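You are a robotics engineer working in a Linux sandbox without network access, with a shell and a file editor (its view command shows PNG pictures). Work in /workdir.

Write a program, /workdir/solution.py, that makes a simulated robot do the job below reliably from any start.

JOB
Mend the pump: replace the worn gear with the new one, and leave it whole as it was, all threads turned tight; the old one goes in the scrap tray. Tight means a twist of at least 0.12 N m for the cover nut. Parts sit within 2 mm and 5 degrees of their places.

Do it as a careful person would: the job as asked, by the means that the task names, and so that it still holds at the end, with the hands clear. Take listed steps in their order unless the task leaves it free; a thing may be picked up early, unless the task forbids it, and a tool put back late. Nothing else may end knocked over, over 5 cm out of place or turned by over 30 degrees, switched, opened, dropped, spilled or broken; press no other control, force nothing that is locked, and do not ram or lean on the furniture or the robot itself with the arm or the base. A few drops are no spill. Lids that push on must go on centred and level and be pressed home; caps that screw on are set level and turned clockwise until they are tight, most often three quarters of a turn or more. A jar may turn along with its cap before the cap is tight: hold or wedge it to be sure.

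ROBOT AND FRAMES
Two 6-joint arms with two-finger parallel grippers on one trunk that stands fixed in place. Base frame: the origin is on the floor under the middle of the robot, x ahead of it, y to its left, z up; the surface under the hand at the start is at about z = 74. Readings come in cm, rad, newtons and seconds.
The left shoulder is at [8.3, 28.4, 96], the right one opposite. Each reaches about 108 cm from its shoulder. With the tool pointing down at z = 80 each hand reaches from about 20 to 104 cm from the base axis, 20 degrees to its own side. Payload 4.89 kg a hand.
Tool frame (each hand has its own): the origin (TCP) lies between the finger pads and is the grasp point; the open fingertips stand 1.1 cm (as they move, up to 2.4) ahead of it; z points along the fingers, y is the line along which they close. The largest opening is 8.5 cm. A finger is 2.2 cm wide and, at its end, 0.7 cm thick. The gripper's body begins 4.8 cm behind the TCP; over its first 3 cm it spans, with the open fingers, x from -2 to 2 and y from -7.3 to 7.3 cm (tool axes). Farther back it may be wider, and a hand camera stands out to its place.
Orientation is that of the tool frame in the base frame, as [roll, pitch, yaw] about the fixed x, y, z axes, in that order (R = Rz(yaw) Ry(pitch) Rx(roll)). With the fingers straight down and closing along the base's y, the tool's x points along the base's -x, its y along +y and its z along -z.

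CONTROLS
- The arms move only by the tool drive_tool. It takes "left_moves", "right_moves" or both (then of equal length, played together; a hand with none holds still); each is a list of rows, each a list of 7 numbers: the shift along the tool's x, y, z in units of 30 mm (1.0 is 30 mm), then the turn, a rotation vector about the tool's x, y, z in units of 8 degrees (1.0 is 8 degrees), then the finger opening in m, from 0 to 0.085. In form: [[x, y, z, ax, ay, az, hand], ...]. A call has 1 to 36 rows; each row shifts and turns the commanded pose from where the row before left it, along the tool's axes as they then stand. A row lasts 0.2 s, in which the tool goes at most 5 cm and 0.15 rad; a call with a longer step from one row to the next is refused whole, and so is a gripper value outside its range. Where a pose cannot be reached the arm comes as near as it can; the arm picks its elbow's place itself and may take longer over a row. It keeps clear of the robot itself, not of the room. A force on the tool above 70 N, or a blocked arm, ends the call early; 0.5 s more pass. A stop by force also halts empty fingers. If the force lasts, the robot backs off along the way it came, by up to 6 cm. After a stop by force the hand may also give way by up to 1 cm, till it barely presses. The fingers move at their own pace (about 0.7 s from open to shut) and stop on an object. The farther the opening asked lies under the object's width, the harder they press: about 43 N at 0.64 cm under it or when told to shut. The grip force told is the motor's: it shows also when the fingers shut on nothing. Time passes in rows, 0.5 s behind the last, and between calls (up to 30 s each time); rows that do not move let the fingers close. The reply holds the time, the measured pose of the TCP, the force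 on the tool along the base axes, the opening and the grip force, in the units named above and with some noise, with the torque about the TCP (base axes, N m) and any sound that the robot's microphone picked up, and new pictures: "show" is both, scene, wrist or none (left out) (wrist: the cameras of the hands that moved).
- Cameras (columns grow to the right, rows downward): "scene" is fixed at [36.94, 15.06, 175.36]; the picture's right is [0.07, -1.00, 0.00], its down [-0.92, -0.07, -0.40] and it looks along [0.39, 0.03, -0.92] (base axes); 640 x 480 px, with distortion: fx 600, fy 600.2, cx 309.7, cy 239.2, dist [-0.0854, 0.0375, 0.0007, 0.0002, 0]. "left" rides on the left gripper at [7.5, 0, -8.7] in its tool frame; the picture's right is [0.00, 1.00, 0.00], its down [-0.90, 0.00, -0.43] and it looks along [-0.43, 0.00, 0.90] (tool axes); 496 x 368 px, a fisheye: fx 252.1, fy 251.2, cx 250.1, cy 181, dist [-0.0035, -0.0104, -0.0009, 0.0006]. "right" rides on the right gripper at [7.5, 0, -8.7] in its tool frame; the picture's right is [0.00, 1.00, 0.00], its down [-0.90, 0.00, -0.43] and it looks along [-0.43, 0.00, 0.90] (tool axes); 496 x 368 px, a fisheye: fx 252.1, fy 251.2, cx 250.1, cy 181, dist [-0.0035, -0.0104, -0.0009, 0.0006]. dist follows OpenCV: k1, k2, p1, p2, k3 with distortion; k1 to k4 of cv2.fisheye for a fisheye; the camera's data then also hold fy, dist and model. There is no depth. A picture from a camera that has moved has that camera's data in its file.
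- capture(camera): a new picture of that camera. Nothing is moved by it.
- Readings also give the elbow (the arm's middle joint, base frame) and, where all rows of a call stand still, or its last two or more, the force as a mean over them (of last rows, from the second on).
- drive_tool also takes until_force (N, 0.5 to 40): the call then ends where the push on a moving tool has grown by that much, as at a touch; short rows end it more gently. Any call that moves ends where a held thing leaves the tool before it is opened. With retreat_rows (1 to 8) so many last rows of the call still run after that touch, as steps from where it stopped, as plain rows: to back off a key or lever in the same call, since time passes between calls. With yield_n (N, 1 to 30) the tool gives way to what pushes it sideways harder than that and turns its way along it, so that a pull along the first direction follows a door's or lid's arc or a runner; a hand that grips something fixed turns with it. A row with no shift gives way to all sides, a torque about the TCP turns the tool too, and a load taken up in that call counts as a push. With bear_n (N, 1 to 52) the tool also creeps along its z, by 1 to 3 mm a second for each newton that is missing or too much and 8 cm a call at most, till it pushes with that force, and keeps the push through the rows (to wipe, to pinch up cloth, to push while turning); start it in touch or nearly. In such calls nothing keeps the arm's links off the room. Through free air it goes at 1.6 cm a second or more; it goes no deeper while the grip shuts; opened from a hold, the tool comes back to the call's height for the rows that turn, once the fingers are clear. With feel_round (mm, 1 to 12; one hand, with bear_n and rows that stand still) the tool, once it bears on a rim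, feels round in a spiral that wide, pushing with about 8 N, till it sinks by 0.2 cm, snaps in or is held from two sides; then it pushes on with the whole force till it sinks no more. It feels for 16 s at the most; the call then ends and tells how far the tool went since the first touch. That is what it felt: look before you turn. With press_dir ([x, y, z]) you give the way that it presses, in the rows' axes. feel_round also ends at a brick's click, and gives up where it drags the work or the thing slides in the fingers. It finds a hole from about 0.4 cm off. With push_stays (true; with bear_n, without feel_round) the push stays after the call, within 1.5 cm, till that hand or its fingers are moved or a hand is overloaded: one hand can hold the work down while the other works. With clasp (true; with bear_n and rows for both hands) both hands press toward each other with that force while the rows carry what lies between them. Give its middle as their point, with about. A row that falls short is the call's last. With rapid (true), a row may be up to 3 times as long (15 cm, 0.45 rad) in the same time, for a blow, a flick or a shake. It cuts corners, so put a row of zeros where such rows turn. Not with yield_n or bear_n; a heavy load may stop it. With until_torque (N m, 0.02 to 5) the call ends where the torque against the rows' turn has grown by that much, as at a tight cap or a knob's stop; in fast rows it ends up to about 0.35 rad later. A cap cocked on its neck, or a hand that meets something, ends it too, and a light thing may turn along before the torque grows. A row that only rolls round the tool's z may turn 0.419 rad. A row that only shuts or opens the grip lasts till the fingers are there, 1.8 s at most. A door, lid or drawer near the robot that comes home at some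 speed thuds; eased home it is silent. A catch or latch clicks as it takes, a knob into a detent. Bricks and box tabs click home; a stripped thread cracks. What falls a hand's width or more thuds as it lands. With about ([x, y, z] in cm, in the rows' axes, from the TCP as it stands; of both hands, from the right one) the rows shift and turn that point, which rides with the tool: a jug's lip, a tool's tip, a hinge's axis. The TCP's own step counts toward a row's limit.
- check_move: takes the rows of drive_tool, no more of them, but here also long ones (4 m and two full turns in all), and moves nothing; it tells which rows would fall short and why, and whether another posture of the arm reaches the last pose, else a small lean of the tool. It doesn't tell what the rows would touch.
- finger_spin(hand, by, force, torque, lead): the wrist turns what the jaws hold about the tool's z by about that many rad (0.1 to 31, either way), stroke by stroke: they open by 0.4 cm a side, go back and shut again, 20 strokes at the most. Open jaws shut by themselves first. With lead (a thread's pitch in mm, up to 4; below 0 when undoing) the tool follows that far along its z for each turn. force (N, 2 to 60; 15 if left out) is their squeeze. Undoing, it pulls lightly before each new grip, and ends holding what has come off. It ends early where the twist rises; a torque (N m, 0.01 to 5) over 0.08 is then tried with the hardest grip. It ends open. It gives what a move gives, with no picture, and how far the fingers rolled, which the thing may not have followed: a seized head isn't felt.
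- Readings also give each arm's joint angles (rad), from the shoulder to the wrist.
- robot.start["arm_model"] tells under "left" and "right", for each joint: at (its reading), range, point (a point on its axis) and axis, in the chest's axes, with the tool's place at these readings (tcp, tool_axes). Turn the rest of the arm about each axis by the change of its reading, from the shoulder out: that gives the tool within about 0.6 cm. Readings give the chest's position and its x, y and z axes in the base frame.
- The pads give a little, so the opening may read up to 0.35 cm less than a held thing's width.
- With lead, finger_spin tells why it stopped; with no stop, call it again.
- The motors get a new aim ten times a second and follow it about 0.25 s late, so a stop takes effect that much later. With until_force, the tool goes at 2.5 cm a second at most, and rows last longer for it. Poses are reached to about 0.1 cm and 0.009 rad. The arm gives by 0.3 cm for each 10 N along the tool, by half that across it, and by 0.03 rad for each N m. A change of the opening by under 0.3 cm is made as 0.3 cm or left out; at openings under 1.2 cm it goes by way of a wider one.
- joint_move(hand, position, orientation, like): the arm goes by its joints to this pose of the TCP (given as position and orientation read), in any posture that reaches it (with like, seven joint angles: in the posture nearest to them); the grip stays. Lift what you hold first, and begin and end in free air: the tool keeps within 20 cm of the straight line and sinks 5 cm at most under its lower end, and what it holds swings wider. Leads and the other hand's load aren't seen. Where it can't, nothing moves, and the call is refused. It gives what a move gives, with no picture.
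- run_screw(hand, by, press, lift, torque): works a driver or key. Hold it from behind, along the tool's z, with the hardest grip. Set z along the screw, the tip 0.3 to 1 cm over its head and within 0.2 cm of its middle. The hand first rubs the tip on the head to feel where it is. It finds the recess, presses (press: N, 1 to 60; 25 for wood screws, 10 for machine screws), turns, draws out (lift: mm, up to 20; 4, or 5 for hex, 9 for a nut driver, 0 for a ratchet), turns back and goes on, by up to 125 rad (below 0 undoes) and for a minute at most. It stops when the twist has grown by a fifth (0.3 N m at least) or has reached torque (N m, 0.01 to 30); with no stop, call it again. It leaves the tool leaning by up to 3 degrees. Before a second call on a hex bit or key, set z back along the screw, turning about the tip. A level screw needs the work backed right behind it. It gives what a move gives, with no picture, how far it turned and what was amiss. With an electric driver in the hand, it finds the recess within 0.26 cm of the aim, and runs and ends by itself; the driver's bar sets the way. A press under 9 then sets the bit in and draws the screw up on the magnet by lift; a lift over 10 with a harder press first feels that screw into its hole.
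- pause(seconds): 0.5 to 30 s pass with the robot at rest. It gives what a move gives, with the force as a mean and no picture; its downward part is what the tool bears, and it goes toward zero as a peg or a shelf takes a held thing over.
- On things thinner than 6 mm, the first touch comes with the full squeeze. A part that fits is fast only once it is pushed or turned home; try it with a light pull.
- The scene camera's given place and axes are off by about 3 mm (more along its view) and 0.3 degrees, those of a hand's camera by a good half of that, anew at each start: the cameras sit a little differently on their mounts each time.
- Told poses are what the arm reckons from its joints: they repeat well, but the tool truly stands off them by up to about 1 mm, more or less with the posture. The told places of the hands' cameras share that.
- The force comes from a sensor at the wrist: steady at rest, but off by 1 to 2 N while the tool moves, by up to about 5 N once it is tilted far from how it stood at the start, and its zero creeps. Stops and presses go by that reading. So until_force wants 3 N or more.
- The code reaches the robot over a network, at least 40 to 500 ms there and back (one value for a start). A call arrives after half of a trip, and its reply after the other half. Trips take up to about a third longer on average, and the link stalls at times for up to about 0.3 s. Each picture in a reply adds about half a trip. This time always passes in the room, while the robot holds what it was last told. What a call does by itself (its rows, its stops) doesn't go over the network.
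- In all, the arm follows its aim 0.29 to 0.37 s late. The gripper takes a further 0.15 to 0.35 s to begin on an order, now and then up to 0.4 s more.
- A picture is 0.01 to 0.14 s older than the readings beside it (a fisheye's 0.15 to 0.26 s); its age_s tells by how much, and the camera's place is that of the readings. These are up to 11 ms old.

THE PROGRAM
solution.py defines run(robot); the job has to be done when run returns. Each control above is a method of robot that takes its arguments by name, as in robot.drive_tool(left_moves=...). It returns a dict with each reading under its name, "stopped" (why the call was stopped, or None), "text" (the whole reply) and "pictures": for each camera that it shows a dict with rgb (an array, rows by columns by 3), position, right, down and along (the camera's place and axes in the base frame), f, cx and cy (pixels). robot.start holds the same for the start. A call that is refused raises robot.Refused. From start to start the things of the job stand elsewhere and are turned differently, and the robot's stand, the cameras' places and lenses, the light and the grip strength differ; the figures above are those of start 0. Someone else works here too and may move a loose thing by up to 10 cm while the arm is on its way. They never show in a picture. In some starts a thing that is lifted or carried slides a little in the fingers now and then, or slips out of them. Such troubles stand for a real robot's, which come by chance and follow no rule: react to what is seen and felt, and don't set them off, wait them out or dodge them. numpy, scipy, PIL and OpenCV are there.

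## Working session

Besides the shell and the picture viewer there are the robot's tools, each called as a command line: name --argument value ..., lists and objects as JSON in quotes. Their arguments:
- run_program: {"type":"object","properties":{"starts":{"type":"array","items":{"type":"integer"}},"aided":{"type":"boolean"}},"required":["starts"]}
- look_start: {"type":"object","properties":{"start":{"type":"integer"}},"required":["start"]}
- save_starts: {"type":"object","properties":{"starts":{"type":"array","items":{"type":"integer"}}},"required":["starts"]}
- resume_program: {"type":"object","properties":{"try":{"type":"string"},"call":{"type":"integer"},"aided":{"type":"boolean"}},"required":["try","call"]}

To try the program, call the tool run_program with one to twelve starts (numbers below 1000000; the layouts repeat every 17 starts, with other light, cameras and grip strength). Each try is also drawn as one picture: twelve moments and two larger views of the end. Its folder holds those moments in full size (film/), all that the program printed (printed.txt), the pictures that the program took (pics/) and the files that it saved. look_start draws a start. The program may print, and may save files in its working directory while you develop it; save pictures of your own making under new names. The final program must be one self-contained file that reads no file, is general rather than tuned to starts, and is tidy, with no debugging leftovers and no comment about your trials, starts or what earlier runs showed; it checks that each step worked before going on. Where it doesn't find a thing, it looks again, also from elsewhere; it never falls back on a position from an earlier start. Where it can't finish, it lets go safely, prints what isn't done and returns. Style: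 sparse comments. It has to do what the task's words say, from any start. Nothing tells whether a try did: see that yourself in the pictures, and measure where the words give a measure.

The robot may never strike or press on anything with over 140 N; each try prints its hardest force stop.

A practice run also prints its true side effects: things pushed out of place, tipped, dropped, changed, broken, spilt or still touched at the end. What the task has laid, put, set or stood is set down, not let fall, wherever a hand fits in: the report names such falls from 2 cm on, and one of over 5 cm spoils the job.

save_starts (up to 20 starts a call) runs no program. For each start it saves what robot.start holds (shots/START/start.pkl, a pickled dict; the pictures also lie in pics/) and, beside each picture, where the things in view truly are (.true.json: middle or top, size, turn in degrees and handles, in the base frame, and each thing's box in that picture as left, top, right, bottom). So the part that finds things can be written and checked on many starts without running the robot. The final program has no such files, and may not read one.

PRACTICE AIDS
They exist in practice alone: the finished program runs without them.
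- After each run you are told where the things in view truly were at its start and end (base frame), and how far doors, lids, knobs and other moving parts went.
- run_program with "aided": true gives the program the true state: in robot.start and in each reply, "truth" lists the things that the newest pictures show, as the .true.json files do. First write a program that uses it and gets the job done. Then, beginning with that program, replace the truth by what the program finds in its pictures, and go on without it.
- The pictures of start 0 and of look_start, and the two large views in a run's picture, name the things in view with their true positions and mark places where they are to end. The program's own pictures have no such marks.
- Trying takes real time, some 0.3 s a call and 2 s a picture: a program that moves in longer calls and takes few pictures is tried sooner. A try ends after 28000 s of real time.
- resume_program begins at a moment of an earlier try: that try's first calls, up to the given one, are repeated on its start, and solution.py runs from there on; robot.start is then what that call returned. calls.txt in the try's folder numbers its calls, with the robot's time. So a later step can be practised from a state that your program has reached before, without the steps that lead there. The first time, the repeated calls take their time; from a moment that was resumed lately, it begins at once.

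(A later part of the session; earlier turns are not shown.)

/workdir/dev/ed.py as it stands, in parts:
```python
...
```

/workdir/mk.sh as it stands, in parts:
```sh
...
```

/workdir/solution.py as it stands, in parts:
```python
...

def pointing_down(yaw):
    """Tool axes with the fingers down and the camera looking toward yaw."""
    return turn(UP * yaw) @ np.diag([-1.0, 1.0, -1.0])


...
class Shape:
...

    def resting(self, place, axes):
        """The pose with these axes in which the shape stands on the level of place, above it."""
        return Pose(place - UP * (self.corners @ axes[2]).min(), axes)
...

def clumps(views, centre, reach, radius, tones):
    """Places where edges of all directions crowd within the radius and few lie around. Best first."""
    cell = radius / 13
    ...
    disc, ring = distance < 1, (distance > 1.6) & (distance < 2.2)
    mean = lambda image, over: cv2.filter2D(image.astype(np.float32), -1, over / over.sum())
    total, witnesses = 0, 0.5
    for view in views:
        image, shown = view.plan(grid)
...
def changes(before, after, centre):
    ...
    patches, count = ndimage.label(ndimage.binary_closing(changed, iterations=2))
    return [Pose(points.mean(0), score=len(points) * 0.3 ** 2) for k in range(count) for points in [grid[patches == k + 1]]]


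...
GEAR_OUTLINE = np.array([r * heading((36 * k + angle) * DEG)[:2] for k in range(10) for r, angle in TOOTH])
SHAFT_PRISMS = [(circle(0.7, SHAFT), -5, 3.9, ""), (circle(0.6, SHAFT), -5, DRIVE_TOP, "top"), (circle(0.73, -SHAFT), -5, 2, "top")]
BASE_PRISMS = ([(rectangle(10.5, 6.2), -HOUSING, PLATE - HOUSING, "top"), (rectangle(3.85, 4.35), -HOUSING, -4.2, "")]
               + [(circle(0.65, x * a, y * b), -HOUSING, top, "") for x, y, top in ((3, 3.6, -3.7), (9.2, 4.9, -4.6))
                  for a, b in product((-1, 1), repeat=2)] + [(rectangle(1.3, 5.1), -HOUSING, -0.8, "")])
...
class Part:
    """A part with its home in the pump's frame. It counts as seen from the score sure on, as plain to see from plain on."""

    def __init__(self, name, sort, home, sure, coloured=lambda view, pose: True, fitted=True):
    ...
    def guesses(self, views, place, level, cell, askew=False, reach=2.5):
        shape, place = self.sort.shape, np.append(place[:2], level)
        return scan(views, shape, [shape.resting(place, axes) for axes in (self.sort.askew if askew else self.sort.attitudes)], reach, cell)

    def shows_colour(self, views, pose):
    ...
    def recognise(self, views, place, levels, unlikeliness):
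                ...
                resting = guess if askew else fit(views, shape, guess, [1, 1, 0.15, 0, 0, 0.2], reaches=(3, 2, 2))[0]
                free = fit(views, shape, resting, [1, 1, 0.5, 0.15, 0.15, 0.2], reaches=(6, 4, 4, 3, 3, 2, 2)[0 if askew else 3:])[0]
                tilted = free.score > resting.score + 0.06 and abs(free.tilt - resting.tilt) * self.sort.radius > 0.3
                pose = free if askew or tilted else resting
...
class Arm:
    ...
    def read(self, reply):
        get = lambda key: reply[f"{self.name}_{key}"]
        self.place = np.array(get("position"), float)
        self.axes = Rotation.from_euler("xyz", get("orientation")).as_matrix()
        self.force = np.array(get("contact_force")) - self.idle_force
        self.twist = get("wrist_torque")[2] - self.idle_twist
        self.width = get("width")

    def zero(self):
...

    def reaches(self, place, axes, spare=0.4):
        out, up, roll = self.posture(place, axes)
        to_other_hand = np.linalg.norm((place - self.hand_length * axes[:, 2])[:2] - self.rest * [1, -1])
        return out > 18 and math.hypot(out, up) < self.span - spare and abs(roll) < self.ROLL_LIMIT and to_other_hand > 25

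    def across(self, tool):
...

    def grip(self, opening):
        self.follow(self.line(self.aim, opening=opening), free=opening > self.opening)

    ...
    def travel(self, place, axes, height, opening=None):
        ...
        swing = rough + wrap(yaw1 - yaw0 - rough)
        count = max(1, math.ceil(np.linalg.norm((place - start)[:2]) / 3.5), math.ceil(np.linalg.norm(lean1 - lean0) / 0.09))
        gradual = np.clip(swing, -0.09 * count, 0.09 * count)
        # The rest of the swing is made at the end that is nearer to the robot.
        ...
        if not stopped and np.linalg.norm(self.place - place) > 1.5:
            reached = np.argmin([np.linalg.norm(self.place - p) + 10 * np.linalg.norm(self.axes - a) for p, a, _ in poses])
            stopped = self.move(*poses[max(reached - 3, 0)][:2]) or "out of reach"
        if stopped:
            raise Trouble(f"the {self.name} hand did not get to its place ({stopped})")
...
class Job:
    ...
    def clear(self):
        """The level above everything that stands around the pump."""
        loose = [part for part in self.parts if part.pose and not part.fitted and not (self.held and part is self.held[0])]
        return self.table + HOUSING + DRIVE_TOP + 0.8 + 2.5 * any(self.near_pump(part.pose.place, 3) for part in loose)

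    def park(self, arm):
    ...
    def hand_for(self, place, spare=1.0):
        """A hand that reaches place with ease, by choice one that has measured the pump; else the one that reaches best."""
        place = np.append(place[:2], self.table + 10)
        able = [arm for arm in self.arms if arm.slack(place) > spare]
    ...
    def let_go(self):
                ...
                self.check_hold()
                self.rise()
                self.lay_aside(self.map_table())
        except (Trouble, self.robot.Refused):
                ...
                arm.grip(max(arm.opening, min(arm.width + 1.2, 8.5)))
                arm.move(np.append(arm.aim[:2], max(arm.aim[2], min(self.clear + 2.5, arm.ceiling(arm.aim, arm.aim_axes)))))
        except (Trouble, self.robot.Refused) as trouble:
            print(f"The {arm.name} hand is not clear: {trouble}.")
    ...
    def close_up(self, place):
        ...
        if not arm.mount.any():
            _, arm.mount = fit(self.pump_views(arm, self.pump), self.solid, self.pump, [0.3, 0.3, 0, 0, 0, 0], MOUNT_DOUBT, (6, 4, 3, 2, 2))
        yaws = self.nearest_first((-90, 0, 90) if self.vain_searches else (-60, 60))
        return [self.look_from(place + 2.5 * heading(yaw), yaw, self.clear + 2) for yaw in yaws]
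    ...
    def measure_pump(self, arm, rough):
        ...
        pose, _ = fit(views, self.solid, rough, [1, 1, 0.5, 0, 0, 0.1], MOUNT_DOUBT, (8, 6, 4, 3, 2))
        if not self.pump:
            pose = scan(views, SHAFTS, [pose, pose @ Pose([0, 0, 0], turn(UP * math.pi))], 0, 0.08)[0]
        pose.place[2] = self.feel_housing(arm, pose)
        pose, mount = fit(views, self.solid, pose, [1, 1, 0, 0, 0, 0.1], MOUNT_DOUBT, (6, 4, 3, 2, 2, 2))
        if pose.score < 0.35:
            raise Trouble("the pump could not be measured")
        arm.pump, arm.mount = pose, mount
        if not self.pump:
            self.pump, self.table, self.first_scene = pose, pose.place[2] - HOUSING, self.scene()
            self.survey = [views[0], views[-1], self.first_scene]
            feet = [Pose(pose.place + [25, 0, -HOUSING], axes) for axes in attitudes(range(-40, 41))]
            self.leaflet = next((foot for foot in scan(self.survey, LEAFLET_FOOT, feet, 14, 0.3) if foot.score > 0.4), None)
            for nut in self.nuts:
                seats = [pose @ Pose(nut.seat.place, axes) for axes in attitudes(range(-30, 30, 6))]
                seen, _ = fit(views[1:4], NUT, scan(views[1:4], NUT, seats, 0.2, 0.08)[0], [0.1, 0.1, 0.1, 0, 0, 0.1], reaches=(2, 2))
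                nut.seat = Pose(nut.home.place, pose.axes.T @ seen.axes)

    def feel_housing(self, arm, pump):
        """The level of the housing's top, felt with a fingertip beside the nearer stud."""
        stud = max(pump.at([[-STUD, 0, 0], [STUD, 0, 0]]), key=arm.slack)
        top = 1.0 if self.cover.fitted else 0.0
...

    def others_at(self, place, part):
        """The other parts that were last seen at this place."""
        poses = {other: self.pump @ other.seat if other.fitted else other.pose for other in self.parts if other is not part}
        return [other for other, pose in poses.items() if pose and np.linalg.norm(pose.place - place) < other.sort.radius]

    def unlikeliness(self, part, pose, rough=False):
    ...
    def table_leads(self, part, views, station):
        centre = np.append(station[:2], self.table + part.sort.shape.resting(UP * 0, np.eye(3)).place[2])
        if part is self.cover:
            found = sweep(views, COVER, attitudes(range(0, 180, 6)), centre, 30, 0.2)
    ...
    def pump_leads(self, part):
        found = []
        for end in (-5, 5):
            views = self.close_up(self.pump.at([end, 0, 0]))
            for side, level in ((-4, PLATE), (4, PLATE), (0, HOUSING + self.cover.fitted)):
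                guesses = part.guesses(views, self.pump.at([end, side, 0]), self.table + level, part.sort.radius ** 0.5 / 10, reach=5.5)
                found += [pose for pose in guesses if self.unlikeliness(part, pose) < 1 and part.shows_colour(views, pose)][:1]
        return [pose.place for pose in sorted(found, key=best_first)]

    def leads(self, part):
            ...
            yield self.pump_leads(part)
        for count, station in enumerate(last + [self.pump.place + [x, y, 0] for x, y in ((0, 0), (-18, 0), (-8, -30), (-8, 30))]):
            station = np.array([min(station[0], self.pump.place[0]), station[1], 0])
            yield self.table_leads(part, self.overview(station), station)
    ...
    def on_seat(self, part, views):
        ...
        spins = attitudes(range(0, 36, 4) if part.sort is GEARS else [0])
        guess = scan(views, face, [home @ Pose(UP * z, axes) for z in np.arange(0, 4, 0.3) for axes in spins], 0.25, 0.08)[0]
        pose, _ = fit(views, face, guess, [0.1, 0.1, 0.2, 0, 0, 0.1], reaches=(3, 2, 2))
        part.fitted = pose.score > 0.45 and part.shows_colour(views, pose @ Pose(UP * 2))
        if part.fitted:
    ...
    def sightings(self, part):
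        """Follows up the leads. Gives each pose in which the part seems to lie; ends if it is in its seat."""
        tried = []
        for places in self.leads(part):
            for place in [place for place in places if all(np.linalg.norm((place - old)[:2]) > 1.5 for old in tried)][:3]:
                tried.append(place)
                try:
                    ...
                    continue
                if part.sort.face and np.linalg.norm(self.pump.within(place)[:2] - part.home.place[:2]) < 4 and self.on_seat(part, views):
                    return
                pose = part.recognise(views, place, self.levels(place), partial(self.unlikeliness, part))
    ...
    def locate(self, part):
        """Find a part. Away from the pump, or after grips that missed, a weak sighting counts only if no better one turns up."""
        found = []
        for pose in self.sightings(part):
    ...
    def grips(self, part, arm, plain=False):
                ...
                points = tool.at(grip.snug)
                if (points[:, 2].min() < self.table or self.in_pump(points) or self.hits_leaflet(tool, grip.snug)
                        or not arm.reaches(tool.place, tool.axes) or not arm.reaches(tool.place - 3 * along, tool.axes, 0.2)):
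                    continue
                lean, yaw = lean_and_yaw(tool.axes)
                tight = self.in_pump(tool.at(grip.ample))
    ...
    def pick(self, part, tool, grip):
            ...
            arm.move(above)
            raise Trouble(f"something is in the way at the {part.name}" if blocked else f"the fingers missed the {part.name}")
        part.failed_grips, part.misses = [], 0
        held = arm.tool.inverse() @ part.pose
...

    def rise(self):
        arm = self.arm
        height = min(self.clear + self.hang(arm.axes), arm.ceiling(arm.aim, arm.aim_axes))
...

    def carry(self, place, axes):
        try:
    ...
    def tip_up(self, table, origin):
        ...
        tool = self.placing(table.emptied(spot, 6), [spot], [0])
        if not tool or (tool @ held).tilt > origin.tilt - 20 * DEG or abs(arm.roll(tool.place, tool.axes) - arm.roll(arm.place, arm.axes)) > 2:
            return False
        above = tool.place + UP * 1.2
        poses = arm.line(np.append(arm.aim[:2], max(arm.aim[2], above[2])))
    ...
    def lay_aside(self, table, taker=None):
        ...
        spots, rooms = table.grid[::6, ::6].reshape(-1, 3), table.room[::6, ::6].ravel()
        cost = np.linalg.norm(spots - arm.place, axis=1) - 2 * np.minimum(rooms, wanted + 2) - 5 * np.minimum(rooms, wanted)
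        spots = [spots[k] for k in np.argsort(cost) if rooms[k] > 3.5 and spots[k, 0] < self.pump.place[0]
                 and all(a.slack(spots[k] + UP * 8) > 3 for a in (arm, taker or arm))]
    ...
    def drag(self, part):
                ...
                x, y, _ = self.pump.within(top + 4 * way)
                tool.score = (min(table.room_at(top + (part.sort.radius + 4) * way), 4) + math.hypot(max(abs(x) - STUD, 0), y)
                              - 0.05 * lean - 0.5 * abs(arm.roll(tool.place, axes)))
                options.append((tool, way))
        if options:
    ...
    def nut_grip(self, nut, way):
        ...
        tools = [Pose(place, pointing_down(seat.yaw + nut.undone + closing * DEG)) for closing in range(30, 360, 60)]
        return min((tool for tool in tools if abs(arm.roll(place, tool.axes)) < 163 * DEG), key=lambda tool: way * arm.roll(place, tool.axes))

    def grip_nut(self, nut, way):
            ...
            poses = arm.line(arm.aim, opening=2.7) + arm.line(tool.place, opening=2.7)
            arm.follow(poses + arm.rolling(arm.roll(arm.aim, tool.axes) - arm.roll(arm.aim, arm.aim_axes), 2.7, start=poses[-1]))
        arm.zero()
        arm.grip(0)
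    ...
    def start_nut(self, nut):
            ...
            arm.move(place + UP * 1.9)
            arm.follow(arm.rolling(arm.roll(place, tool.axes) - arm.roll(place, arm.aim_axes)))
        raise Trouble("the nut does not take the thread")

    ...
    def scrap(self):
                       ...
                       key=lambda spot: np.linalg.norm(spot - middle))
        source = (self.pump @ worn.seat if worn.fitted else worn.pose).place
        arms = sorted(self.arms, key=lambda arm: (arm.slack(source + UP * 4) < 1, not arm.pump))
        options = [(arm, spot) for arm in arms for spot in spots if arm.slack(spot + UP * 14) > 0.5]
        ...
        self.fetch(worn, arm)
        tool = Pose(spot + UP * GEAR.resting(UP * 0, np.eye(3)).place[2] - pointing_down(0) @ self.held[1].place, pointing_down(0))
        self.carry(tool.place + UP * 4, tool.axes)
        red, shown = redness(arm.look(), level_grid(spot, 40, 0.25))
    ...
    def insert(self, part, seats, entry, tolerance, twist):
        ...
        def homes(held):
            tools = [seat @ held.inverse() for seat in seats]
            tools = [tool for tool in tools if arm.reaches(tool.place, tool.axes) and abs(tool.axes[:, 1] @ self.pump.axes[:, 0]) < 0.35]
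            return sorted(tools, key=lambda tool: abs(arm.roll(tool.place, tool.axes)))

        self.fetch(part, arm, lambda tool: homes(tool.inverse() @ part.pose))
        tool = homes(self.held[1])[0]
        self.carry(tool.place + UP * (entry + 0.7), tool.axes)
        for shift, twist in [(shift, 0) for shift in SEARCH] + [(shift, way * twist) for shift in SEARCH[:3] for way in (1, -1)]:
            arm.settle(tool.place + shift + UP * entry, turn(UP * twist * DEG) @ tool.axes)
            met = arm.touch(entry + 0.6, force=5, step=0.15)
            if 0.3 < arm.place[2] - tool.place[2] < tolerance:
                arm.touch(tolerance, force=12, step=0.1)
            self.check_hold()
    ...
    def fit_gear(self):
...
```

```bash
cd /workdir && cat > dev/e_tidy.py <<'EOF'
exec(open('/workdir/dev/ed.py').read())
sub(VI, '''    return [Pose(points.mean(0), score=len(points) * 0.3 ** 2) for k in range(count) for points in [grid[patches == k + 1]]]
''', '''    areas = (grid[patches == label] for label in range(1, count + 1))
    return [Pose(points.mean(0), score=len(points) * 0.3 ** 2) for points in areas]
''')
sub(VI, '''    mean = lambda image, over: cv2.filter2D(image.astype(np.float32), -1, over / over.sum())
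    total, witnesses = 0, 0.5
''', '''    total, witnesses = 0, 0.5
''')
sub(VI, '''def clumps(views, centre, reach, radius, tones):
''', '''def mean(image, over):
    return cv2.filter2D(image.astype(np.float32), -1, over / over.sum())


def clumps(views, centre, reach, radius, tones):
''')
sub(SH, '''SHAFT_PRISMS = [(circle(0.7, SHAFT), -5, 3.9, ""), (circle(0.6, SHAFT), -5, DRIVE_TOP, "top"), (circle(0.73, -SHAFT), -5, 2, "top")]
''', '''SHAFT_PRISMS = [(circle(0.7, SHAFT), -5, 3.9, ""), (circle(0.6, SHAFT), -5, DRIVE_TOP, "top"),
                (circle(0.73, -SHAFT), -5, 2, "top")]
''')
sub(SH, '''    """A part with its home in the pump's frame. It counts as seen from the score sure on, as plain to see from plain on."""
''', '''    """A part with its home in the pump's frame. Scores over sure count as seen, those over plain as beyond doubt."""
''')
sub(SH, '''        return scan(views, shape, [shape.resting(place, axes) for axes in (self.sort.askew if askew else self.sort.attitudes)], reach, cell)
''', '''        poses = [shape.resting(place, axes) for axes in (self.sort.askew if askew else self.sort.attitudes)]
        return scan(views, shape, poses, reach, cell)
''')
sub(SH, '''                free = fit(views, shape, resting, [1, 1, 0.5, 0.15, 0.15, 0.2], reaches=(6, 4, 4, 3, 3, 2, 2)[0 if askew else 3:])[0]
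''', '''                reaches = (6, 4, 4, 3, 3, 2, 2) if askew else (3, 3, 2, 2)
                free = fit(views, shape, resting, [1, 1, 0.5, 0.15, 0.15, 0.2], reaches=reaches)[0]
''')
sub(AR, '''        return out > 18 and math.hypot(out, up) < self.span - spare and abs(roll) < self.ROLL_LIMIT and to_other_hand > 25
''', '''        in_range = out > 18 and math.hypot(out, up) < self.span - spare and abs(roll) < self.ROLL_LIMIT
        return in_range and to_other_hand > 25
''')
sub(AR, '''        count = max(1, math.ceil(np.linalg.norm((place - start)[:2]) / 3.5), math.ceil(np.linalg.norm(lean1 - lean0) / 0.09))
''', '''        count = math.ceil(max(1, level_distance(start, place) / 3.5, np.linalg.norm(lean1 - lean0) / 0.09))
''')
sub(AR, '''            reached = np.argmin([np.linalg.norm(self.place - p) + 10 * np.linalg.norm(self.axes - a) for p, a, _ in poses])
            stopped = self.move(*poses[max(reached - 3, 0)][:2]) or "out of reach"
''', '''            gaps = [np.linalg.norm(self.place - p) + 10 * np.linalg.norm(self.axes - a) for p, a, _ in poses]
            stopped = self.move(*poses[max(np.argmin(gaps) - 3, 0)][:2]) or "out of reach"
''')
sub(AR, '''        to_other_hand = np.linalg.norm((place - self.hand_length * axes[:, 2])[:2] - self.rest * [1, -1])
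''', '''        to_other_hand = level_distance(place - self.hand_length * axes[:, 2], self.rest * [1, -1])
''')
sub(AR, '''        get = lambda key: reply[f"{self.name}_{key}"]
        self.place = np.array(get("position"), float)
        self.axes = Rotation.from_euler("xyz", get("orientation")).as_matrix()
        self.force = np.array(get("contact_force")) - self.idle_force
        self.twist = get("wrist_torque")[2] - self.idle_twist
        self.width = get("width")
''', '''        self.place = np.array(reply[f"{self.name}_position"], float)
        self.axes = Rotation.from_euler("xyz", reply[f"{self.name}_orientation"]).as_matrix()
        self.force = np.array(reply[f"{self.name}_contact_force"]) - self.idle_force
        self.twist = reply[f"{self.name}_wrist_torque"][2] - self.idle_twist
        self.width = reply[f"{self.name}_width"]
''')
sub(AR, '''    def reaches(self, place, axes, spare=0.4):
''', '''    def roll_to(self, place, axes):
        """How far the last joint has to roll for these axes at place."""
        return self.roll(place, axes) - self.roll(place, self.aim_axes)

    def reaches(self, place, axes, spare=0.4):
''')
sub(AR, '''    def grip(self, opening):
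''', '''    def rise(self, height):
        """Go straight up to the height, as far as the reach allows."""
        height = min(height, self.ceiling(self.aim, self.aim_axes))
        self.move(np.append(self.aim[:2], max(self.aim[2], height)))

    def grip(self, opening):
''')
sub(H, '''def pointing_down(yaw):
''', '''def level_distance(a, b):
    return math.hypot(a[0] - b[0], a[1] - b[1])


def pointing_down(yaw):
''')
sub(JO, '''        loose = [part for part in self.parts if part.pose and not part.fitted and not (self.held and part is self.held[0])]
        return self.table + HOUSING + DRIVE_TOP + 0.8 + 2.5 * any(self.near_pump(part.pose.place, 3) for part in loose)
''', '''        held = self.held and self.held[0]
        loose = [part for part in self.parts if part.pose and not part.fitted and part is not held]
        return self.table + HOUSING + DRIVE_TOP + 0.8 + 2.5 * any(self.near_pump(part.pose.place, 3) for part in loose)
''')
sub(JO, '''        """A hand that reaches place with ease, by choice one that has measured the pump; else the one that reaches best."""
''', '''        """A hand that reaches place with ease, by choice one that has measured the pump; else the best there is."""
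''')
sub(JO, '''                arm.move(np.append(arm.aim[:2], max(arm.aim[2], min(self.clear + 2.5, arm.ceiling(arm.aim, arm.aim_axes)))))
''', '''                arm.rise(self.clear + 2.5)
''')
sub(JO, '''                self.rise()
''', '''                arm.rise(self.clear + self.hang(arm.axes))
''')
between(JO, '''    def rise(self):
''', '''    def carry(self''', '')
sub(JO, '''            _, arm.mount = fit(self.pump_views(arm, self.pump), self.solid, self.pump, [0.3, 0.3, 0, 0, 0, 0], MOUNT_DOUBT, (6, 4, 3, 2, 2))
''', '''            views = self.pump_views(arm, self.pump)
            _, arm.mount = fit(views, self.solid, self.pump, [0.3, 0.3, 0, 0, 0, 0], MOUNT_DOUBT, (6, 4, 3, 2, 2))
''')
between(JO, '''        if not self.pump:
            self.pump, self.table, self.first_scene''', '''    def feel_housing''', '''        if not self.pump:
            self.pump, self.table = pose, pose.place[2] - HOUSING
            self.take_stock(views)

    def take_stock(self, views):
        """Note how the table looks before anything is moved, where the leaflet stands and how the nuts sit."""
        self.first_scene = self.scene()
        self.survey, close = [views[0], views[-1], self.first_scene], views[1:-1]
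        feet = [Pose(self.pump.place + [25, 0, -HOUSING], axes) for axes in attitudes(range(-40, 41))]
        foot = scan(self.survey, LEAFLET_FOOT, feet, 14, 0.3)[0]
        self.leaflet = foot if foot.score > 0.4 else None
        DEBUG('leaflet', self.leaflet and (self.leaflet.place, self.leaflet.score))
        for nut in self.nuts:
            seats = [self.pump @ Pose(nut.home.place, axes) for axes in attitudes(range(-30, 30, 6))]
            guess = scan(close, NUT, seats, 0.2, 0.08)[0]
            seen, _ = fit(close, NUT, guess, [0.1, 0.1, 0.1, 0, 0, 0.1], reaches=(2, 2))
            nut.seat = Pose(nut.home.place, self.pump.axes.T @ seen.axes)
            DEBUG('nut seat', self.pump.within(seen.place).round(2), round(nut.seat.yaw / DEG, 1), seen.score)

''')
sub(JO, '''        poses = {other: self.pump @ other.seat if other.fitted else other.pose for other in self.parts if other is not part}
        return [other for other, pose in poses.items() if pose and np.linalg.norm(pose.place - place) < other.sort.radius]
''', '''        return [other for other in self.parts if other is not part and self.last_pose(other)
                and np.linalg.norm(self.last_pose(other).place - place) < other.sort.radius]
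''')
sub(JO, '''    def others_at(self, place, part):
''', '''    def last_pose(self, part):
        return self.pump @ part.seat if part.fitted else part.pose

    def others_at(self, place, part):
''')
sub(JO, '''        source = (self.pump @ worn.seat if worn.fitted else worn.pose).place
''', '''        source = self.last_pose(worn).place
''')
sub(JO, '''        found = []
        for end in (-5, 5):
''', '''        found, cell = [], part.sort.radius ** 0.5 / 10
        for end in (-5, 5):
''')
sub(JO, '''                guesses = part.guesses(views, self.pump.at([end, side, 0]), self.table + level, part.sort.radius ** 0.5 / 10, reach=5.5)
                found += [pose for pose in guesses if self.unlikeliness(part, pose) < 1 and part.shows_colour(views, pose)][:1]
''', '''                guesses = part.guesses(views, self.pump.at([end, side, 0]), self.table + level, cell, reach=5.5)
                possible = [pose for pose in guesses if self.unlikeliness(part, pose) < 1]
                found += [pose for pose in possible if part.shows_colour(views, pose)][:1]
''')
sub(JO, '''        for count, station in enumerate(last + [self.pump.place + [x, y, 0] for x, y in ((0, 0), (-18, 0), (-8, -30), (-8, 30))]):
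''', '''        around = [self.pump.place + [x, y, 0] for x, y in ((0, 0), (-18, 0), (-8, -30), (-8, 30))]
        for count, station in enumerate(last + around):
''')
sub(JO, '''        guess = scan(views, face, [home @ Pose(UP * z, axes) for z in np.arange(0, 4, 0.3) for axes in spins], 0.25, 0.08)[0]
        pose, _ = fit(views, face, guess, [0.1, 0.1, 0.2, 0, 0, 0.1], reaches=(3, 2, 2))
''', '''        seats = [home @ Pose(UP * z, axes) for z in np.arange(0, 4, 0.3) for axes in spins]
        guess = scan(views, face, seats, 0.25, 0.08)[0]
        pose, _ = fit(views, face, guess, [0.1, 0.1, 0.2, 0, 0, 0.1], reaches=(3, 2, 2))
''')
sub(JO, '''        tried = []
        for places in self.leads(part):
            for place in [place for place in places if all(np.linalg.norm((place - old)[:2]) > 1.5 for old in tried)][:3]:
''', '''        tried, home = [], self.pump.at(part.home.place)
        for places in self.leads(part):
            for place in [place for place in places if all(level_distance(place, old) > 1.5 for old in tried)][:3]:
''')
sub(JO, '''                if part.sort.face and np.linalg.norm(self.pump.within(place)[:2] - part.home.place[:2]) < 4 and self.on_seat(part, views):
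''', '''                if part.sort.face and level_distance(place, home) < 4 and self.on_seat(part, views):
''')
sub(JO, '''        """Find a part. Away from the pump, or after grips that missed, a weak sighting counts only if no better one turns up."""
''', '''        """Find a part. Away from the pump or after missed grips, a weak sighting counts only for want of a better."""
''')
sub(JO, '''                if (points[:, 2].min() < self.table or self.in_pump(points) or self.hits_leaflet(tool, grip.snug)
                        or not arm.reaches(tool.place, tool.axes) or not arm.reaches(tool.place - 3 * along, tool.axes, 0.2)):
                    continue
''', '''                if points[:, 2].min() < self.table or self.in_pump(points) or self.hits_leaflet(tool, grip.snug):
                    continue
                if not (arm.reaches(tool.place, tool.axes) and arm.reaches(tool.place - 3 * along, tool.axes, 0.2)):
                    continue
''')
sub(JO, '''            raise Trouble(f"something is in the way at the {part.name}" if blocked else f"the fingers missed the {part.name}")
''', '''            raise Trouble(f"the fingers {'were stopped short of' if blocked else 'missed'} the {part.name}")
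''')
sub(JO, '''        if not tool or (tool @ held).tilt > origin.tilt - 20 * DEG or abs(arm.roll(tool.place, tool.axes) - arm.roll(arm.place, arm.axes)) > 2:
            return False
''', '''        if not tool or (tool @ held).tilt > origin.tilt - 20 * DEG:
            return False
        if abs(arm.roll(tool.place, tool.axes) - arm.roll(arm.place, arm.axes)) > 2:
            return False
''')
sub(JO, '''        cost = np.linalg.norm(spots - arm.place, axis=1) - 2 * np.minimum(rooms, wanted + 2) - 5 * np.minimum(rooms, wanted)
''', '''        merit = 5 * np.minimum(rooms, wanted) + 2 * np.minimum(rooms, wanted + 2)
        cost = np.linalg.norm(spots - arm.place, axis=1) - merit
''')
sub(JO, '''                tool.score = (min(table.room_at(top + (part.sort.radius + 4) * way), 4) + math.hypot(max(abs(x) - STUD, 0), y)
                              - 0.05 * lean - 0.5 * abs(arm.roll(tool.place, axes)))
''', '''                room = min(table.room_at(top + (part.sort.radius + 4) * way), 4) + math.hypot(max(abs(x) - STUD, 0), y)
                tool.score = room - 0.05 * lean - 0.5 * abs(arm.roll(tool.place, axes))
''')
sub(JO, '''        return min((tool for tool in tools if abs(arm.roll(place, tool.axes)) < 163 * DEG), key=lambda tool: way * arm.roll(place, tool.axes))
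''', '''        tools = [tool for tool in tools if abs(arm.roll(place, tool.axes)) < 163 * DEG]
        return min(tools, key=lambda tool: way * arm.roll(place, tool.axes))
''')
sub(JO, '''            arm.follow(poses + arm.rolling(arm.roll(arm.aim, tool.axes) - arm.roll(arm.aim, arm.aim_axes), 2.7, start=poses[-1]))
''', '''            arm.follow(poses + arm.rolling(arm.roll_to(arm.aim, tool.axes), 2.7, start=poses[-1]))
''')
sub(JO, '''            arm.follow(arm.rolling(arm.roll(place, tool.axes) - arm.roll(place, arm.aim_axes)))
''', '''            arm.follow(arm.rolling(arm.roll_to(place, tool.axes)))
''')
sub(JO, '''        tool = Pose(spot + UP * GEAR.resting(UP * 0, np.eye(3)).place[2] - pointing_down(0) @ self.held[1].place, pointing_down(0))
''', '''        axes = pointing_down(0)
        tool = Pose(GEAR.resting(spot).place - axes @ self.held[1].place, axes)
''')
sub(VI, '''    def resting(self, place, axes):
''', '''    def resting(self, place, axes=np.eye(3)):
''')
sub(JO, '''        centre = np.append(station[:2], self.table + part.sort.shape.resting(UP * 0, np.eye(3)).place[2])
''', '''        centre = part.sort.shape.resting(np.append(station[:2], self.table)).place
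''')
sub(JO, '''            tools = [seat @ held.inverse() for seat in seats]
            tools = [tool for tool in tools if arm.reaches(tool.place, tool.axes) and abs(tool.axes[:, 1] @ self.pump.axes[:, 0]) < 0.35]
            return sorted(tools, key=lambda tool: abs(arm.roll(tool.place, tool.axes)))
''', '''            tools = [seat @ held.inverse() for seat in seats]
            across = [tool for tool in tools if abs(tool.axes[:, 1] @ self.pump.axes[:, 0]) < 0.35]
            reached = [tool for tool in across if arm.reaches(tool.place, tool.axes)]
            return sorted(reached, key=lambda tool: abs(arm.roll(tool.place, tool.axes)))
''')
sub(JO, '''        for shift, twist in [(shift, 0) for shift in SEARCH] + [(shift, way * twist) for shift in SEARCH[:3] for way in (1, -1)]:
            arm.settle(tool.place + shift + UP * entry, turn(UP * twist * DEG) @ tool.axes)
''', '''        for shift, spin in [*product(SEARCH, [0]), *product(SEARCH[:3], [twist, -twist])]:
            arm.settle(tool.place + shift + UP * entry, turn(UP * spin * DEG) @ tool.axes)
''')
sub(JO, '''            met = arm.touch(entry + 0.6, force=5, step=0.15)
            DEBUG('insert', part.name, met, (arm.place - tool.place).round(2), arm.force)
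''', '''            arm.touch(entry + 0.6, force=5, step=0.15)
            DEBUG('insert', part.name, (arm.place - tool.place).round(2), arm.force)
''')
sub(JO, '''        guess = scan(views, GEAR_FACE, [drive @ Pose([0, 0, 0], axes) for axes in attitudes(range(0, 36, 3))], 0.1, 0.08)[0]
''', '''        spins = [drive @ Pose([0, 0, 0], axes) for axes in attitudes(range(0, 36, 3))]
        guess = scan(views, GEAR_FACE, spins, 0.1, 0.08)[0]
''')
EOF
python3 dev/e_tidy.py && ./mk.sh final && awk 'length>120 {print FNR": "$0}' solution.py
cat > dev/lint.py <<'EOF'
import ast,sys,builtins
src=open('/workdir/solution.py').read(); tree=ast.parse(src)
loads=[n.id for n in ast.walk(tree) if isinstance(n,ast.Name) and isinstance(n.ctx,ast.Load)]
attrs=[n.attr for n in ast.walk(tree) if isinstance(n,ast.Attribute) and isinstance(n.ctx,ast.Load)]
for n in tree.body:
    names=[]
    if isinstance(n,(ast.Import,ast.ImportFrom)): names=[(a.asname or a.name) for a in n.names]
    elif isinstance(n,(ast.FunctionDef,ast.ClassDef)): names=[n.name]
    elif isinstance(n,ast.Assign): names=[m.id for t in n.targets for m in ast.walk(t) if isinstance(m,ast.Name)]
    for x in names:
        if x not in loads: print('unused global',x)
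for n in ast.walk(tree):
    if isinstance(n,ast.ClassDef):
        for f in n.body:
            if isinstance(f,ast.FunctionDef) and not f.name.startswith('__') and f.name not in attrs: print('unused method',n.name,f.name)
    if isinstance(n,ast.Attribute) and isinstance(n.ctx,ast.Store) and n.attr not in attrs: print('unused attr',n.attr,n.lineno)
    if isinstance(n,ast.FunctionDef):
        st={m.id for m in ast.walk(n) if isinstance(m,ast.Name) and isinstance(m.ctx,ast.Store)}|{a.arg for a in n.args.args}
        ld={m.id for m in ast.walk(n) if isinstance(m,ast.Name) and isinstance(m.ctx,ast.Load)}
        u=st-ld-{'_','self'}
        if u: print('unused local',n.name,u)
stores={n.id for n in ast.walk(tree) if isinstance(n,ast.Name) and isinstance(n.ctx,ast.Store)}|{n.arg for n in ast.walk(tree) if isinstance(n,ast.arg)}|{n.name for n in ast.walk(tree) if isinstance(n,(ast.FunctionDef,ast.ClassDef,ast.ExceptHandler))}|{(a.asname or a.name) for n in ast.walk(tree) if isinstance(n,(ast.Import,ast.ImportFrom)) for a in n.names}
print('undefined',set(loads)-stores-set(dir(builtins)))
import symtable
def walk(t,top):
    for s in t.get_symbols():
        if s.is_global() and s.is_referenced() and s.get_name() not in top and not hasattr(builtins,s.get_name()): print('undefined global',s.get_name(),'in',t.get_name())
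    for c in t.get_children(): walk(c,top)
t=symtable.symtable(src,'s','exec'); walk(t,{s.get_name() for s in t.get_symbols() if s.is_assigned() or s.is_imported() or s.is_namespace()})
EOF
python3 dev/lint.py; grep -n "DEBUG\|open(\|pickle\|truth" solution.py
```

```text
unused global run
undefined set()
```

```bash
cd /workdir && ./mk.sh
```

```text
(no output)
```

run_program --starts '[68,69,70,71,72,73,74,75,76,77,78,79]'

```text
start 68: the program ran to its end; ended at 566 s after 262 calls; force stops 0; side effects: none; picture: runs/037_start68/film.png
truly, at the start (base frame, cm): long drive gear middle [73.5, 26.8, 80.1], turned -90.0 degrees; new gear middle [83.6, 19.8, 77.1], turned -50.0 degrees; pump cover middle [73.5, 25.0, 81.2], turned -90.0 degrees; cover nut middle [73.5, 31.4, 81.7], turned -90.0 degrees; cover nut middle [73.5, 18.6, 81.7], turned -90.0 degrees; worn gear middle [73.5, 23.2, 79.1], turned -72.0 degrees; scrap tray top [73.5, -8.5, 74.4], turned -90.0 degrees; scrap tray middle [73.5, -8.5, 75.5], turned -90.0 degrees; steel parts tray middle [74.0, 51.5, 74.7], turned -90.0 degrees; wooden gear block middle [73.5, 6.0, 75.1], turned -90.0 degrees
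truly, at the end (base frame, cm): long drive gear middle [73.5, 26.8, 80.1], turned -91.0 degrees; new gear middle [73.5, 23.2, 79.1], turned -142.0 degrees; pump cover middle [73.5, 25.0, 81.2], turned -90.0 degrees; cover nut middle [73.5, 31.4, 81.7], turned 75.0 degrees; cover nut middle [73.5, 18.6, 81.7], turned 139.0 degrees; worn gear middle [73.5, -8.6, 77.5], turned -36.0 degrees; scrap tray top [73.5, -8.5, 74.4], turned -90.0 degrees; lid middle [39.1, -83.9, 88.1], turned 177.0 degrees; lid middle [25.3, -84.0, 88.1], turned 180.0 degrees
The pump is mended.

start 69: the program ran to its end; ended at 671 s after 280 calls; force stops 0; side effects: none; picture: runs/037_start69/film.png
truly, at the start (base frame, cm): long drive gear middle [68.5, 31.8, 80.1], turned -90.0 degrees; new gear middle [80.9, 22.2, 77.1], turned 35.0 degrees; pump cover middle [68.5, 30.0, 81.2], turned -90.0 degrees; cover nut middle [68.5, 36.4, 81.7], turned -90.0 degrees; cover nut middle [68.5, 23.6, 81.7], turned -90.0 degrees; worn gear middle [68.5, 28.2, 79.1], turned -72.0 degrees; scrap tray top [68.5, -3.5, 74.4], turned -90.0 degrees; scrap tray middle [68.5, -3.5, 75.5], turned -90.0 degrees; wooden gear block middle [68.5, 11.0, 75.1], turned -90.0 degrees
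truly, at the end (base frame, cm): long drive gear middle [68.5, 31.8, 80.1], turned -90.0 degrees; new gear middle [68.5, 28.2, 79.1], turned -36.0 degrees; pump cover middle [68.5, 30.0, 81.2], turned -90.0 degrees; cover nut middle [68.5, 36.4, 81.7], turned 74.0 degrees; cover nut middle [68.5, 23.6, 81.7], turned 78.0 degrees; worn gear middle [68.6, -3.6, 77.5], turned -107.0 degrees; scrap tray top [68.5, -3.5, 74.4], turned -90.0 degrees; lid middle [34.1, -78.9, 88.1], turned 177.0 degrees; lid middle [20.3, -79.0, 88.1], turned 180.0 degrees
Could not tighten the first nut yet: the cover nut has moved.
The pump is mended.

start 70: the program ran to its end; ended at 616 s after 272 calls; force stops 0; side effects: none; picture: runs/037_start70/film.png
truly, at the start (base frame, cm): long drive gear middle [73.5, -13.2, 80.1], turned -90.0 degrees; new gear middle [81.0, -14.7, 77.1], turned 57.0 degrees; pump cover middle [73.5, -15.0, 81.2], turned -90.0 degrees; cover nut middle [73.5, -8.6, 81.7], turned -90.0 degrees; cover nut middle [73.5, -21.4, 81.7], turned -90.0 degrees; worn gear middle [73.5, -16.8, 79.1], turned -72.0 degrees; scrap tray top [73.5, -48.5, 74.4], turned -90.0 degrees; scrap tray middle [73.5, -48.5, 75.5], turned -90.0 degrees; wooden gear block middle [73.5, -34.0, 75.1], turned -90.0 degrees; steel parts tray middle [74.0, 11.5, 74.7], turned -90.0 degrees
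truly, at the end (base frame, cm): long drive gear middle [73.5, -13.2, 80.1], turned -90.0 degrees; new gear middle [73.5, -16.8, 79.1], turned 144.0 degrees; pump cover middle [73.6, -15.0, 81.2], turned -90.0 degrees; cover nut middle [73.5, -8.6, 81.7], turned 77.0 degrees; cover nut middle [73.5, -21.4, 81.7], turned 137.0 degrees; worn gear middle [73.5, -48.6, 77.5], turned -108.0 degrees; scrap tray top [73.5, -48.5, 74.4], turned -90.0 degrees
Could not tighten the first nut yet: the cover nut slipped out of the fingers.
The pump is mended.

start 71: the program ran to its end; ended at 697 s after 271 calls; force stops 0; side effects: none; picture: runs/037_start71/film.png
truly, at the start (base frame, cm): long drive gear middle [58.5, 21.8, 80.1], turned -90.0 degrees; new gear middle [43.5, 18.0, 77.1], turned 42.0 degrees; pump cover middle [58.5, 20.0, 81.2], turned -90.0 degrees; cover nut middle [58.5, 26.4, 81.7], turned -90.0 degrees; cover nut middle [58.5, 13.6, 81.7], turned -90.0 degrees; worn gear middle [58.5, 18.2, 79.1], turned -72.0 degrees; scrap tray top [58.5, -13.5, 74.4], turned -90.0 degrees; wooden gear block middle [58.5, 1.0, 75.1], turned -90.0 degrees; steel parts tray middle [59.0, 46.5, 74.7], turned -90.0 degrees; scrap tray middle [58.5, -13.5, 75.5], turned -90.0 degrees
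truly, at the end (base frame, cm): long drive gear middle [58.5, 21.8, 80.1], turned -90.0 degrees; new gear middle [58.5, 18.2, 79.1], turned -36.0 degrees; pump cover middle [58.5, 20.0, 81.2], turned -90.0 degrees; cover nut middle [58.5, 26.4, 81.7], turned 16.0 degrees; cover nut middle [58.5, 13.6, 81.7], turned 17.0 degrees; worn gear middle [58.5, -13.7, 77.5], turned -108.0 degrees; scrap tray top [58.5, -13.5, 74.4], turned -90.0 degrees; steel parts tray middle [59.0, 46.5, 74.7], turned -90.0 degrees
The pump is mended.

start 72: the program ran to its end; ended at 590 s after 267 calls; force stops 0; side effects: none; picture: runs/037_start72/film.png
truly, at the start (base frame, cm): long drive gear middle [88.5, -8.2, 80.1], turned -90.0 degrees; new gear middle [75.7, -10.3, 77.1], turned 150.0 degrees; pump cover middle [88.5, -10.0, 81.2], turned -90.0 degrees; cover nut middle [88.5, -3.6, 81.7], turned -90.0 degrees; cover nut middle [88.5, -16.4, 81.7], turned -90.0 degrees; worn gear middle [88.5, -11.8, 79.1], turned -72.0 degrees; scrap tray top [88.5, -43.5, 74.4], turned -90.0 degrees; scrap tray middle [88.5, -43.5, 75.5], turned -90.0 degrees; wooden gear block middle [88.5, -29.0, 75.1], turned -90.0 degrees
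truly, at the end (base frame, cm): long drive gear middle [88.5, -8.2, 80.1], turned -90.0 degrees; new gear middle [88.5, -11.8, 79.1], turned -144.0 degrees; pump cover middle [88.5, -10.0, 81.2], turned -90.0 degrees; cover nut middle [88.5, -3.6, 81.7], turned 72.0 degrees; cover nut middle [88.5, -16.4, 81.7], turned 59.0 degrees; worn gear middle [88.5, -43.7, 77.5], turned -107.0 degrees; scrap tray top [88.5, -43.5, 74.4], turned -90.0 degrees
The pump is mended.

start 73: the program ran to its end; ended at 674 s after 294 calls; force stops 0; side effects: none; picture: runs/037_start73/film.png
truly, at the start (base frame, cm): long drive gear middle [58.5, 21.8, 80.1], turned -90.0 degrees; new gear middle [45.4, 11.6, 76.2], turned 40.0 degrees; pump cover middle [58.5, 20.0, 81.2], turned -90.0 degrees; cover nut middle [58.5, 26.4, 81.7], turned -90.0 degrees; cover nut middle [58.5, 13.6, 81.7], turned -90.0 degrees; worn gear middle [58.5, 18.2, 79.1], turned -72.0 degrees; scrap tray top [58.5, -13.5, 74.4], turned -90.0 degrees; scrap tray middle [58.5, -13.5, 75.5], turned -90.0 degrees; wooden gear block middle [49.7, 1.6, 75.1], turned -83.0 degrees; steel parts tray middle [59.0, 46.5, 74.7], turned -90.0 degrees; leaflet middle [81.9, 26.7, 87.3], turned -84.0 degrees
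truly, at the end (base frame, cm): long drive gear middle [58.5, 21.8, 80.1], turned -90.0 degrees; new gear middle [58.5, 18.2, 79.1], turned -144.0 degrees; pump cover middle [58.6, 20.0, 81.2], turned -90.0 degrees; cover nut middle [58.5, 26.4, 81.7], turned 76.0 degrees; cover nut middle [58.5, 13.6, 81.7], turned -163.0 degrees; worn gear middle [58.6, -13.5, 77.5], turned -36.0 degrees; scrap tray top [58.5, -13.5, 74.4], turned -90.0 degrees; steel parts tray middle [59.0, 46.5, 74.7], turned -90.0 degrees
The pump is mended.

start 74: the program ran to its end; ended at 653 s after 266 calls; force stops 0; side effects: none; picture: runs/037_start74/film.png
truly, at the start (base frame, cm): long drive gear middle [78.5, 1.8, 80.1], turned -90.0 degrees; new gear middle [74.0, -11.9, 77.1], turned 48.0 degrees; pump cover middle [78.5, 0.0, 81.2], turned -90.0 degrees; cover nut middle [78.5, 6.4, 81.7], turned -90.0 degrees; cover nut middle [78.5, -6.4, 81.7], turned -90.0 degrees; worn gear middle [78.5, -1.8, 79.1], turned -72.0 degrees; scrap tray top [78.5, -33.5, 74.4], turned -90.0 degrees; steel parts tray middle [79.0, 26.5, 74.7], turned -90.0 degrees; scrap tray middle [78.5, -33.5, 75.5], turned -90.0 degrees; wooden gear block middle [78.5, -19.0, 75.1], turned -90.0 degrees
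truly, at the end (base frame, cm): long drive gear middle [78.5, 1.8, 80.1], turned -90.0 degrees; new gear middle [78.5, -1.8, 79.1], turned 143.0 degrees; pump cover middle [78.6, 0.0, 81.2], turned -90.0 degrees; cover nut middle [78.5, 6.4, 81.7], turned 77.0 degrees; cover nut middle [78.5, -6.4, 81.7], turned 78.0 degrees; worn gear middle [78.5, -33.5, 77.5], turned -107.0 degrees; scrap tray top [78.5, -33.5, 74.4], turned -90.0 degrees
The pump is mended.

start 75: the program ran to its end; ended at 634 s after 266 calls; force stops 0; side effects: none; picture: runs/037_start75/film.png
truly, at the start (base frame, cm): long drive gear middle [78.5, -18.2, 80.1], turned -90.0 degrees; new gear middle [89.8, -11.4, 77.1], turned 52.0 degrees; pump cover middle [78.5, -20.0, 81.2], turned -90.0 degrees; cover nut middle [78.5, -13.6, 81.7], turned -90.0 degrees; cover nut middle [78.5, -26.4, 81.7], turned -90.0 degrees; worn gear middle [78.5, -21.8, 79.1], turned -72.0 degrees; scrap tray top [78.5, -53.5, 74.4], turned -90.0 degrees; wooden gear block middle [78.5, -39.0, 75.1], turned -90.0 degrees; steel parts tray middle [79.0, 6.5, 74.7], turned -90.0 degrees; scrap tray middle [78.5, -53.5, 75.5], turned -90.0 degrees
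truly, at the end (base frame, cm): long drive gear middle [78.5, -18.2, 80.1], turned -90.0 degrees; new gear middle [78.5, -21.8, 79.1], turned 143.0 degrees; pump cover middle [78.5, -20.0, 81.2], turned -90.0 degrees; cover nut middle [78.5, -13.6, 81.7], turned 77.0 degrees; cover nut middle [78.5, -26.4, 81.7], turned 137.0 degrees; worn gear middle [78.7, -53.5, 77.5], turned -36.0 degrees; scrap tray top [78.5, -53.5, 74.4], turned -90.0 degrees
The pump is mended.

start 76: the program ran to its end; ended at 1774 s after 553 calls; force stops 0; side effects: pump idler on the floor; picture: runs/037_start76/film.png
truly, at the start (base frame, cm): long drive gear middle [63.5, 26.8, 80.1], turned -90.0 degrees; new gear middle [49.9, 10.6, 77.1], turned 54.0 degrees; pump cover middle [63.5, 25.0, 81.2], turned -90.0 degrees; cover nut middle [63.5, 31.4, 81.7], turned -90.0 degrees; cover nut middle [63.5, 18.6, 81.7], turned -90.0 degrees; worn gear middle [63.5, 23.2, 79.1], turned -72.0 degrees; scrap tray top [63.5, -8.5, 74.4], turned -90.0 degrees; wooden gear block middle [63.5, 6.0, 75.1], turned -90.0 degrees; scrap tray middle [63.5, -8.5, 75.5], turned -90.0 degrees; steel parts tray middle [64.0, 51.5, 74.7], turned -90.0 degrees
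truly, at the end (base frame, cm): long drive gear middle [63.5, 26.8, 80.1], turned -90.0 degrees; pump cover middle [41.0, 45.6, 75.0], turned -90.0 degrees; cover nut middle [48.5, 33.5, 74.5], turned -2.0 degrees; cover nut middle [47.4, 21.9, 74.5], turned -28.0 degrees; worn gear middle [63.8, -8.5, 77.5], turned -108.0 degrees; scrap tray top [64.0, -8.6, 74.4], turned -91.0 degrees; steel parts tray middle [64.0, 51.5, 74.7], turned -90.0 degrees; lid middle [29.1, -83.9, 88.1], turned 177.0 degrees
Could not take off the second nut yet: the cover nut slipped out of the fingers.
Could not fit the new gear yet: the new gear slipped out of the fingers.
Could not fit the new gear yet: the new gear slipped out of the fingers.
Could not fit the new gear yet: the new gear slipped out of the fingers.
Could not fit the new gear yet: the new gear has moved.
Could not fit the new gear yet: the new gear is not in sight.

start 77: the program ran to its end; ended at 609 s after 265 calls; force stops 0; side effects: none; picture: runs/037_start77/film.png
truly, at the start (base frame, cm): long drive gear middle [58.5, 21.8, 80.1], turned -90.0 degrees; new gear middle [43.4, 0.0, 77.1], turned -119.0 degrees; pump cover middle [58.5, 20.0, 81.2], turned -90.0 degrees; cover nut middle [58.5, 26.4, 81.7], turned -90.0 degrees; cover nut middle [58.5, 13.6, 81.7], turned -90.0 degrees; worn gear middle [58.5, 18.2, 79.1], turned -72.0 degrees; scrap tray top [58.5, -13.5, 74.4], turned -90.0 degrees; scrap tray middle [58.5, -13.5, 75.5], turned -90.0 degrees; steel parts tray middle [59.0, 46.5, 74.7], turned -90.0 degrees; wooden gear block middle [58.5, 1.0, 75.1], turned -90.0 degrees; leaflet middle [85.2, 27.0, 87.3], turned -98.0 degrees
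truly, at the end (base frame, cm): long drive gear middle [58.5, 21.8, 80.1], turned -90.0 degrees; new gear middle [58.5, 18.2, 79.1], turned 143.0 degrees; pump cover middle [58.6, 20.0, 81.2], turned -90.0 degrees; cover nut middle [58.5, 26.4, 81.7], turned 76.0 degrees; cover nut middle [58.5, 13.6, 81.7], turned 137.0 degrees; worn gear middle [58.6, -13.6, 77.5], turned -108.0 degrees; scrap tray top [58.5, -13.5, 74.4], turned -90.0 degrees; steel parts tray middle [59.0, 46.5, 74.7], turned -90.0 degrees
The pump is mended.

start 78: the program ran to its end; ended at 575 s after 266 calls; force stops 0; side effects: none; picture: runs/037_start78/film.png
truly, at the start (base frame, cm): long drive gear middle [73.5, 26.8, 80.1], turned -90.0 degrees; new gear middle [60.2, 22.9, 77.1], turned -169.0 degrees; pump cover middle [73.5, 25.0, 81.2], turned -90.0 degrees; cover nut middle [73.5, 31.4, 81.7], turned -90.0 degrees; cover nut middle [73.5, 18.6, 81.7], turned -90.0 degrees; worn gear middle [73.5, 23.2, 79.1], turned -72.0 degrees; scrap tray top [73.5, -8.5, 74.4], turned -90.0 degrees; scrap tray middle [73.5, -8.5, 75.5], turned -90.0 degrees; steel parts tray middle [74.0, 51.5, 74.7], turned -90.0 degrees; wooden gear block middle [73.5, 6.0, 75.1], turned -90.0 degrees
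truly, at the end (base frame, cm): long drive gear middle [73.5, 26.8, 80.1], turned -90.0 degrees; new gear middle [73.5, 23.2, 79.1], turned 109.0 degrees; pump cover middle [73.5, 25.0, 81.2], turned -90.0 degrees; cover nut middle [73.5, 31.4, 81.7], turned 17.0 degrees; cover nut middle [73.5, 18.6, 81.7], turned 68.0 degrees; worn gear middle [73.5, -8.9, 77.5], turned -108.0 degrees; scrap tray top [73.5, -8.5, 74.4], turned -90.0 degrees; lid middle [39.1, -83.9, 88.1], turned 177.0 degrees; lid middle [25.3, -84.0, 88.1], turned 180.0 degrees
The pump is mended.

start 79: the program ran to its end; ended at 672 s after 316 calls; force stops 0; side effects: none; picture: runs/037_start79/film.png
truly, at the start (base frame, cm): long drive gear middle [68.5, 1.8, 80.1], turned -90.0 degrees; new gear middle [61.6, -3.8, 77.1], turned -14.0 degrees; pump cover middle [68.5, 0.0, 81.2], turned -90.0 degrees; cover nut middle [68.5, 6.4, 81.7], turned -90.0 degrees; cover nut middle [68.5, -6.4, 81.7], turned -90.0 degrees; worn gear middle [68.5, -1.8, 79.1], turned -72.0 degrees; scrap tray top [68.5, -33.5, 74.4], turned -90.0 degrees; scrap tray middle [68.5, -33.5, 75.5], turned -90.0 degrees; steel parts tray middle [69.0, 26.5, 74.7], turned -90.0 degrees; wooden gear block middle [68.5, -19.0, 75.1], turned -90.0 degrees
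truly, at the end (base frame, cm): long drive gear middle [68.5, 1.8, 80.1], turned -90.0 degrees; new gear middle [68.5, -1.8, 79.1], turned -108.0 degrees; pump cover middle [68.5, 0.1, 81.2], turned -90.0 degrees; cover nut middle [68.5, 6.4, 81.7], turned 138.0 degrees; cover nut middle [68.5, -6.4, 81.7], turned -102.0 degrees; worn gear middle [68.2, -33.5, 77.5], turned -107.0 degrees; scrap tray top [68.5, -33.5, 74.4], turned -90.0 degrees
Could not tighten the second nut yet: the cover nut slipped out of the fingers.
Could not tighten the second nut yet: the fingers missed the cover nut.
The pump is mended.
```

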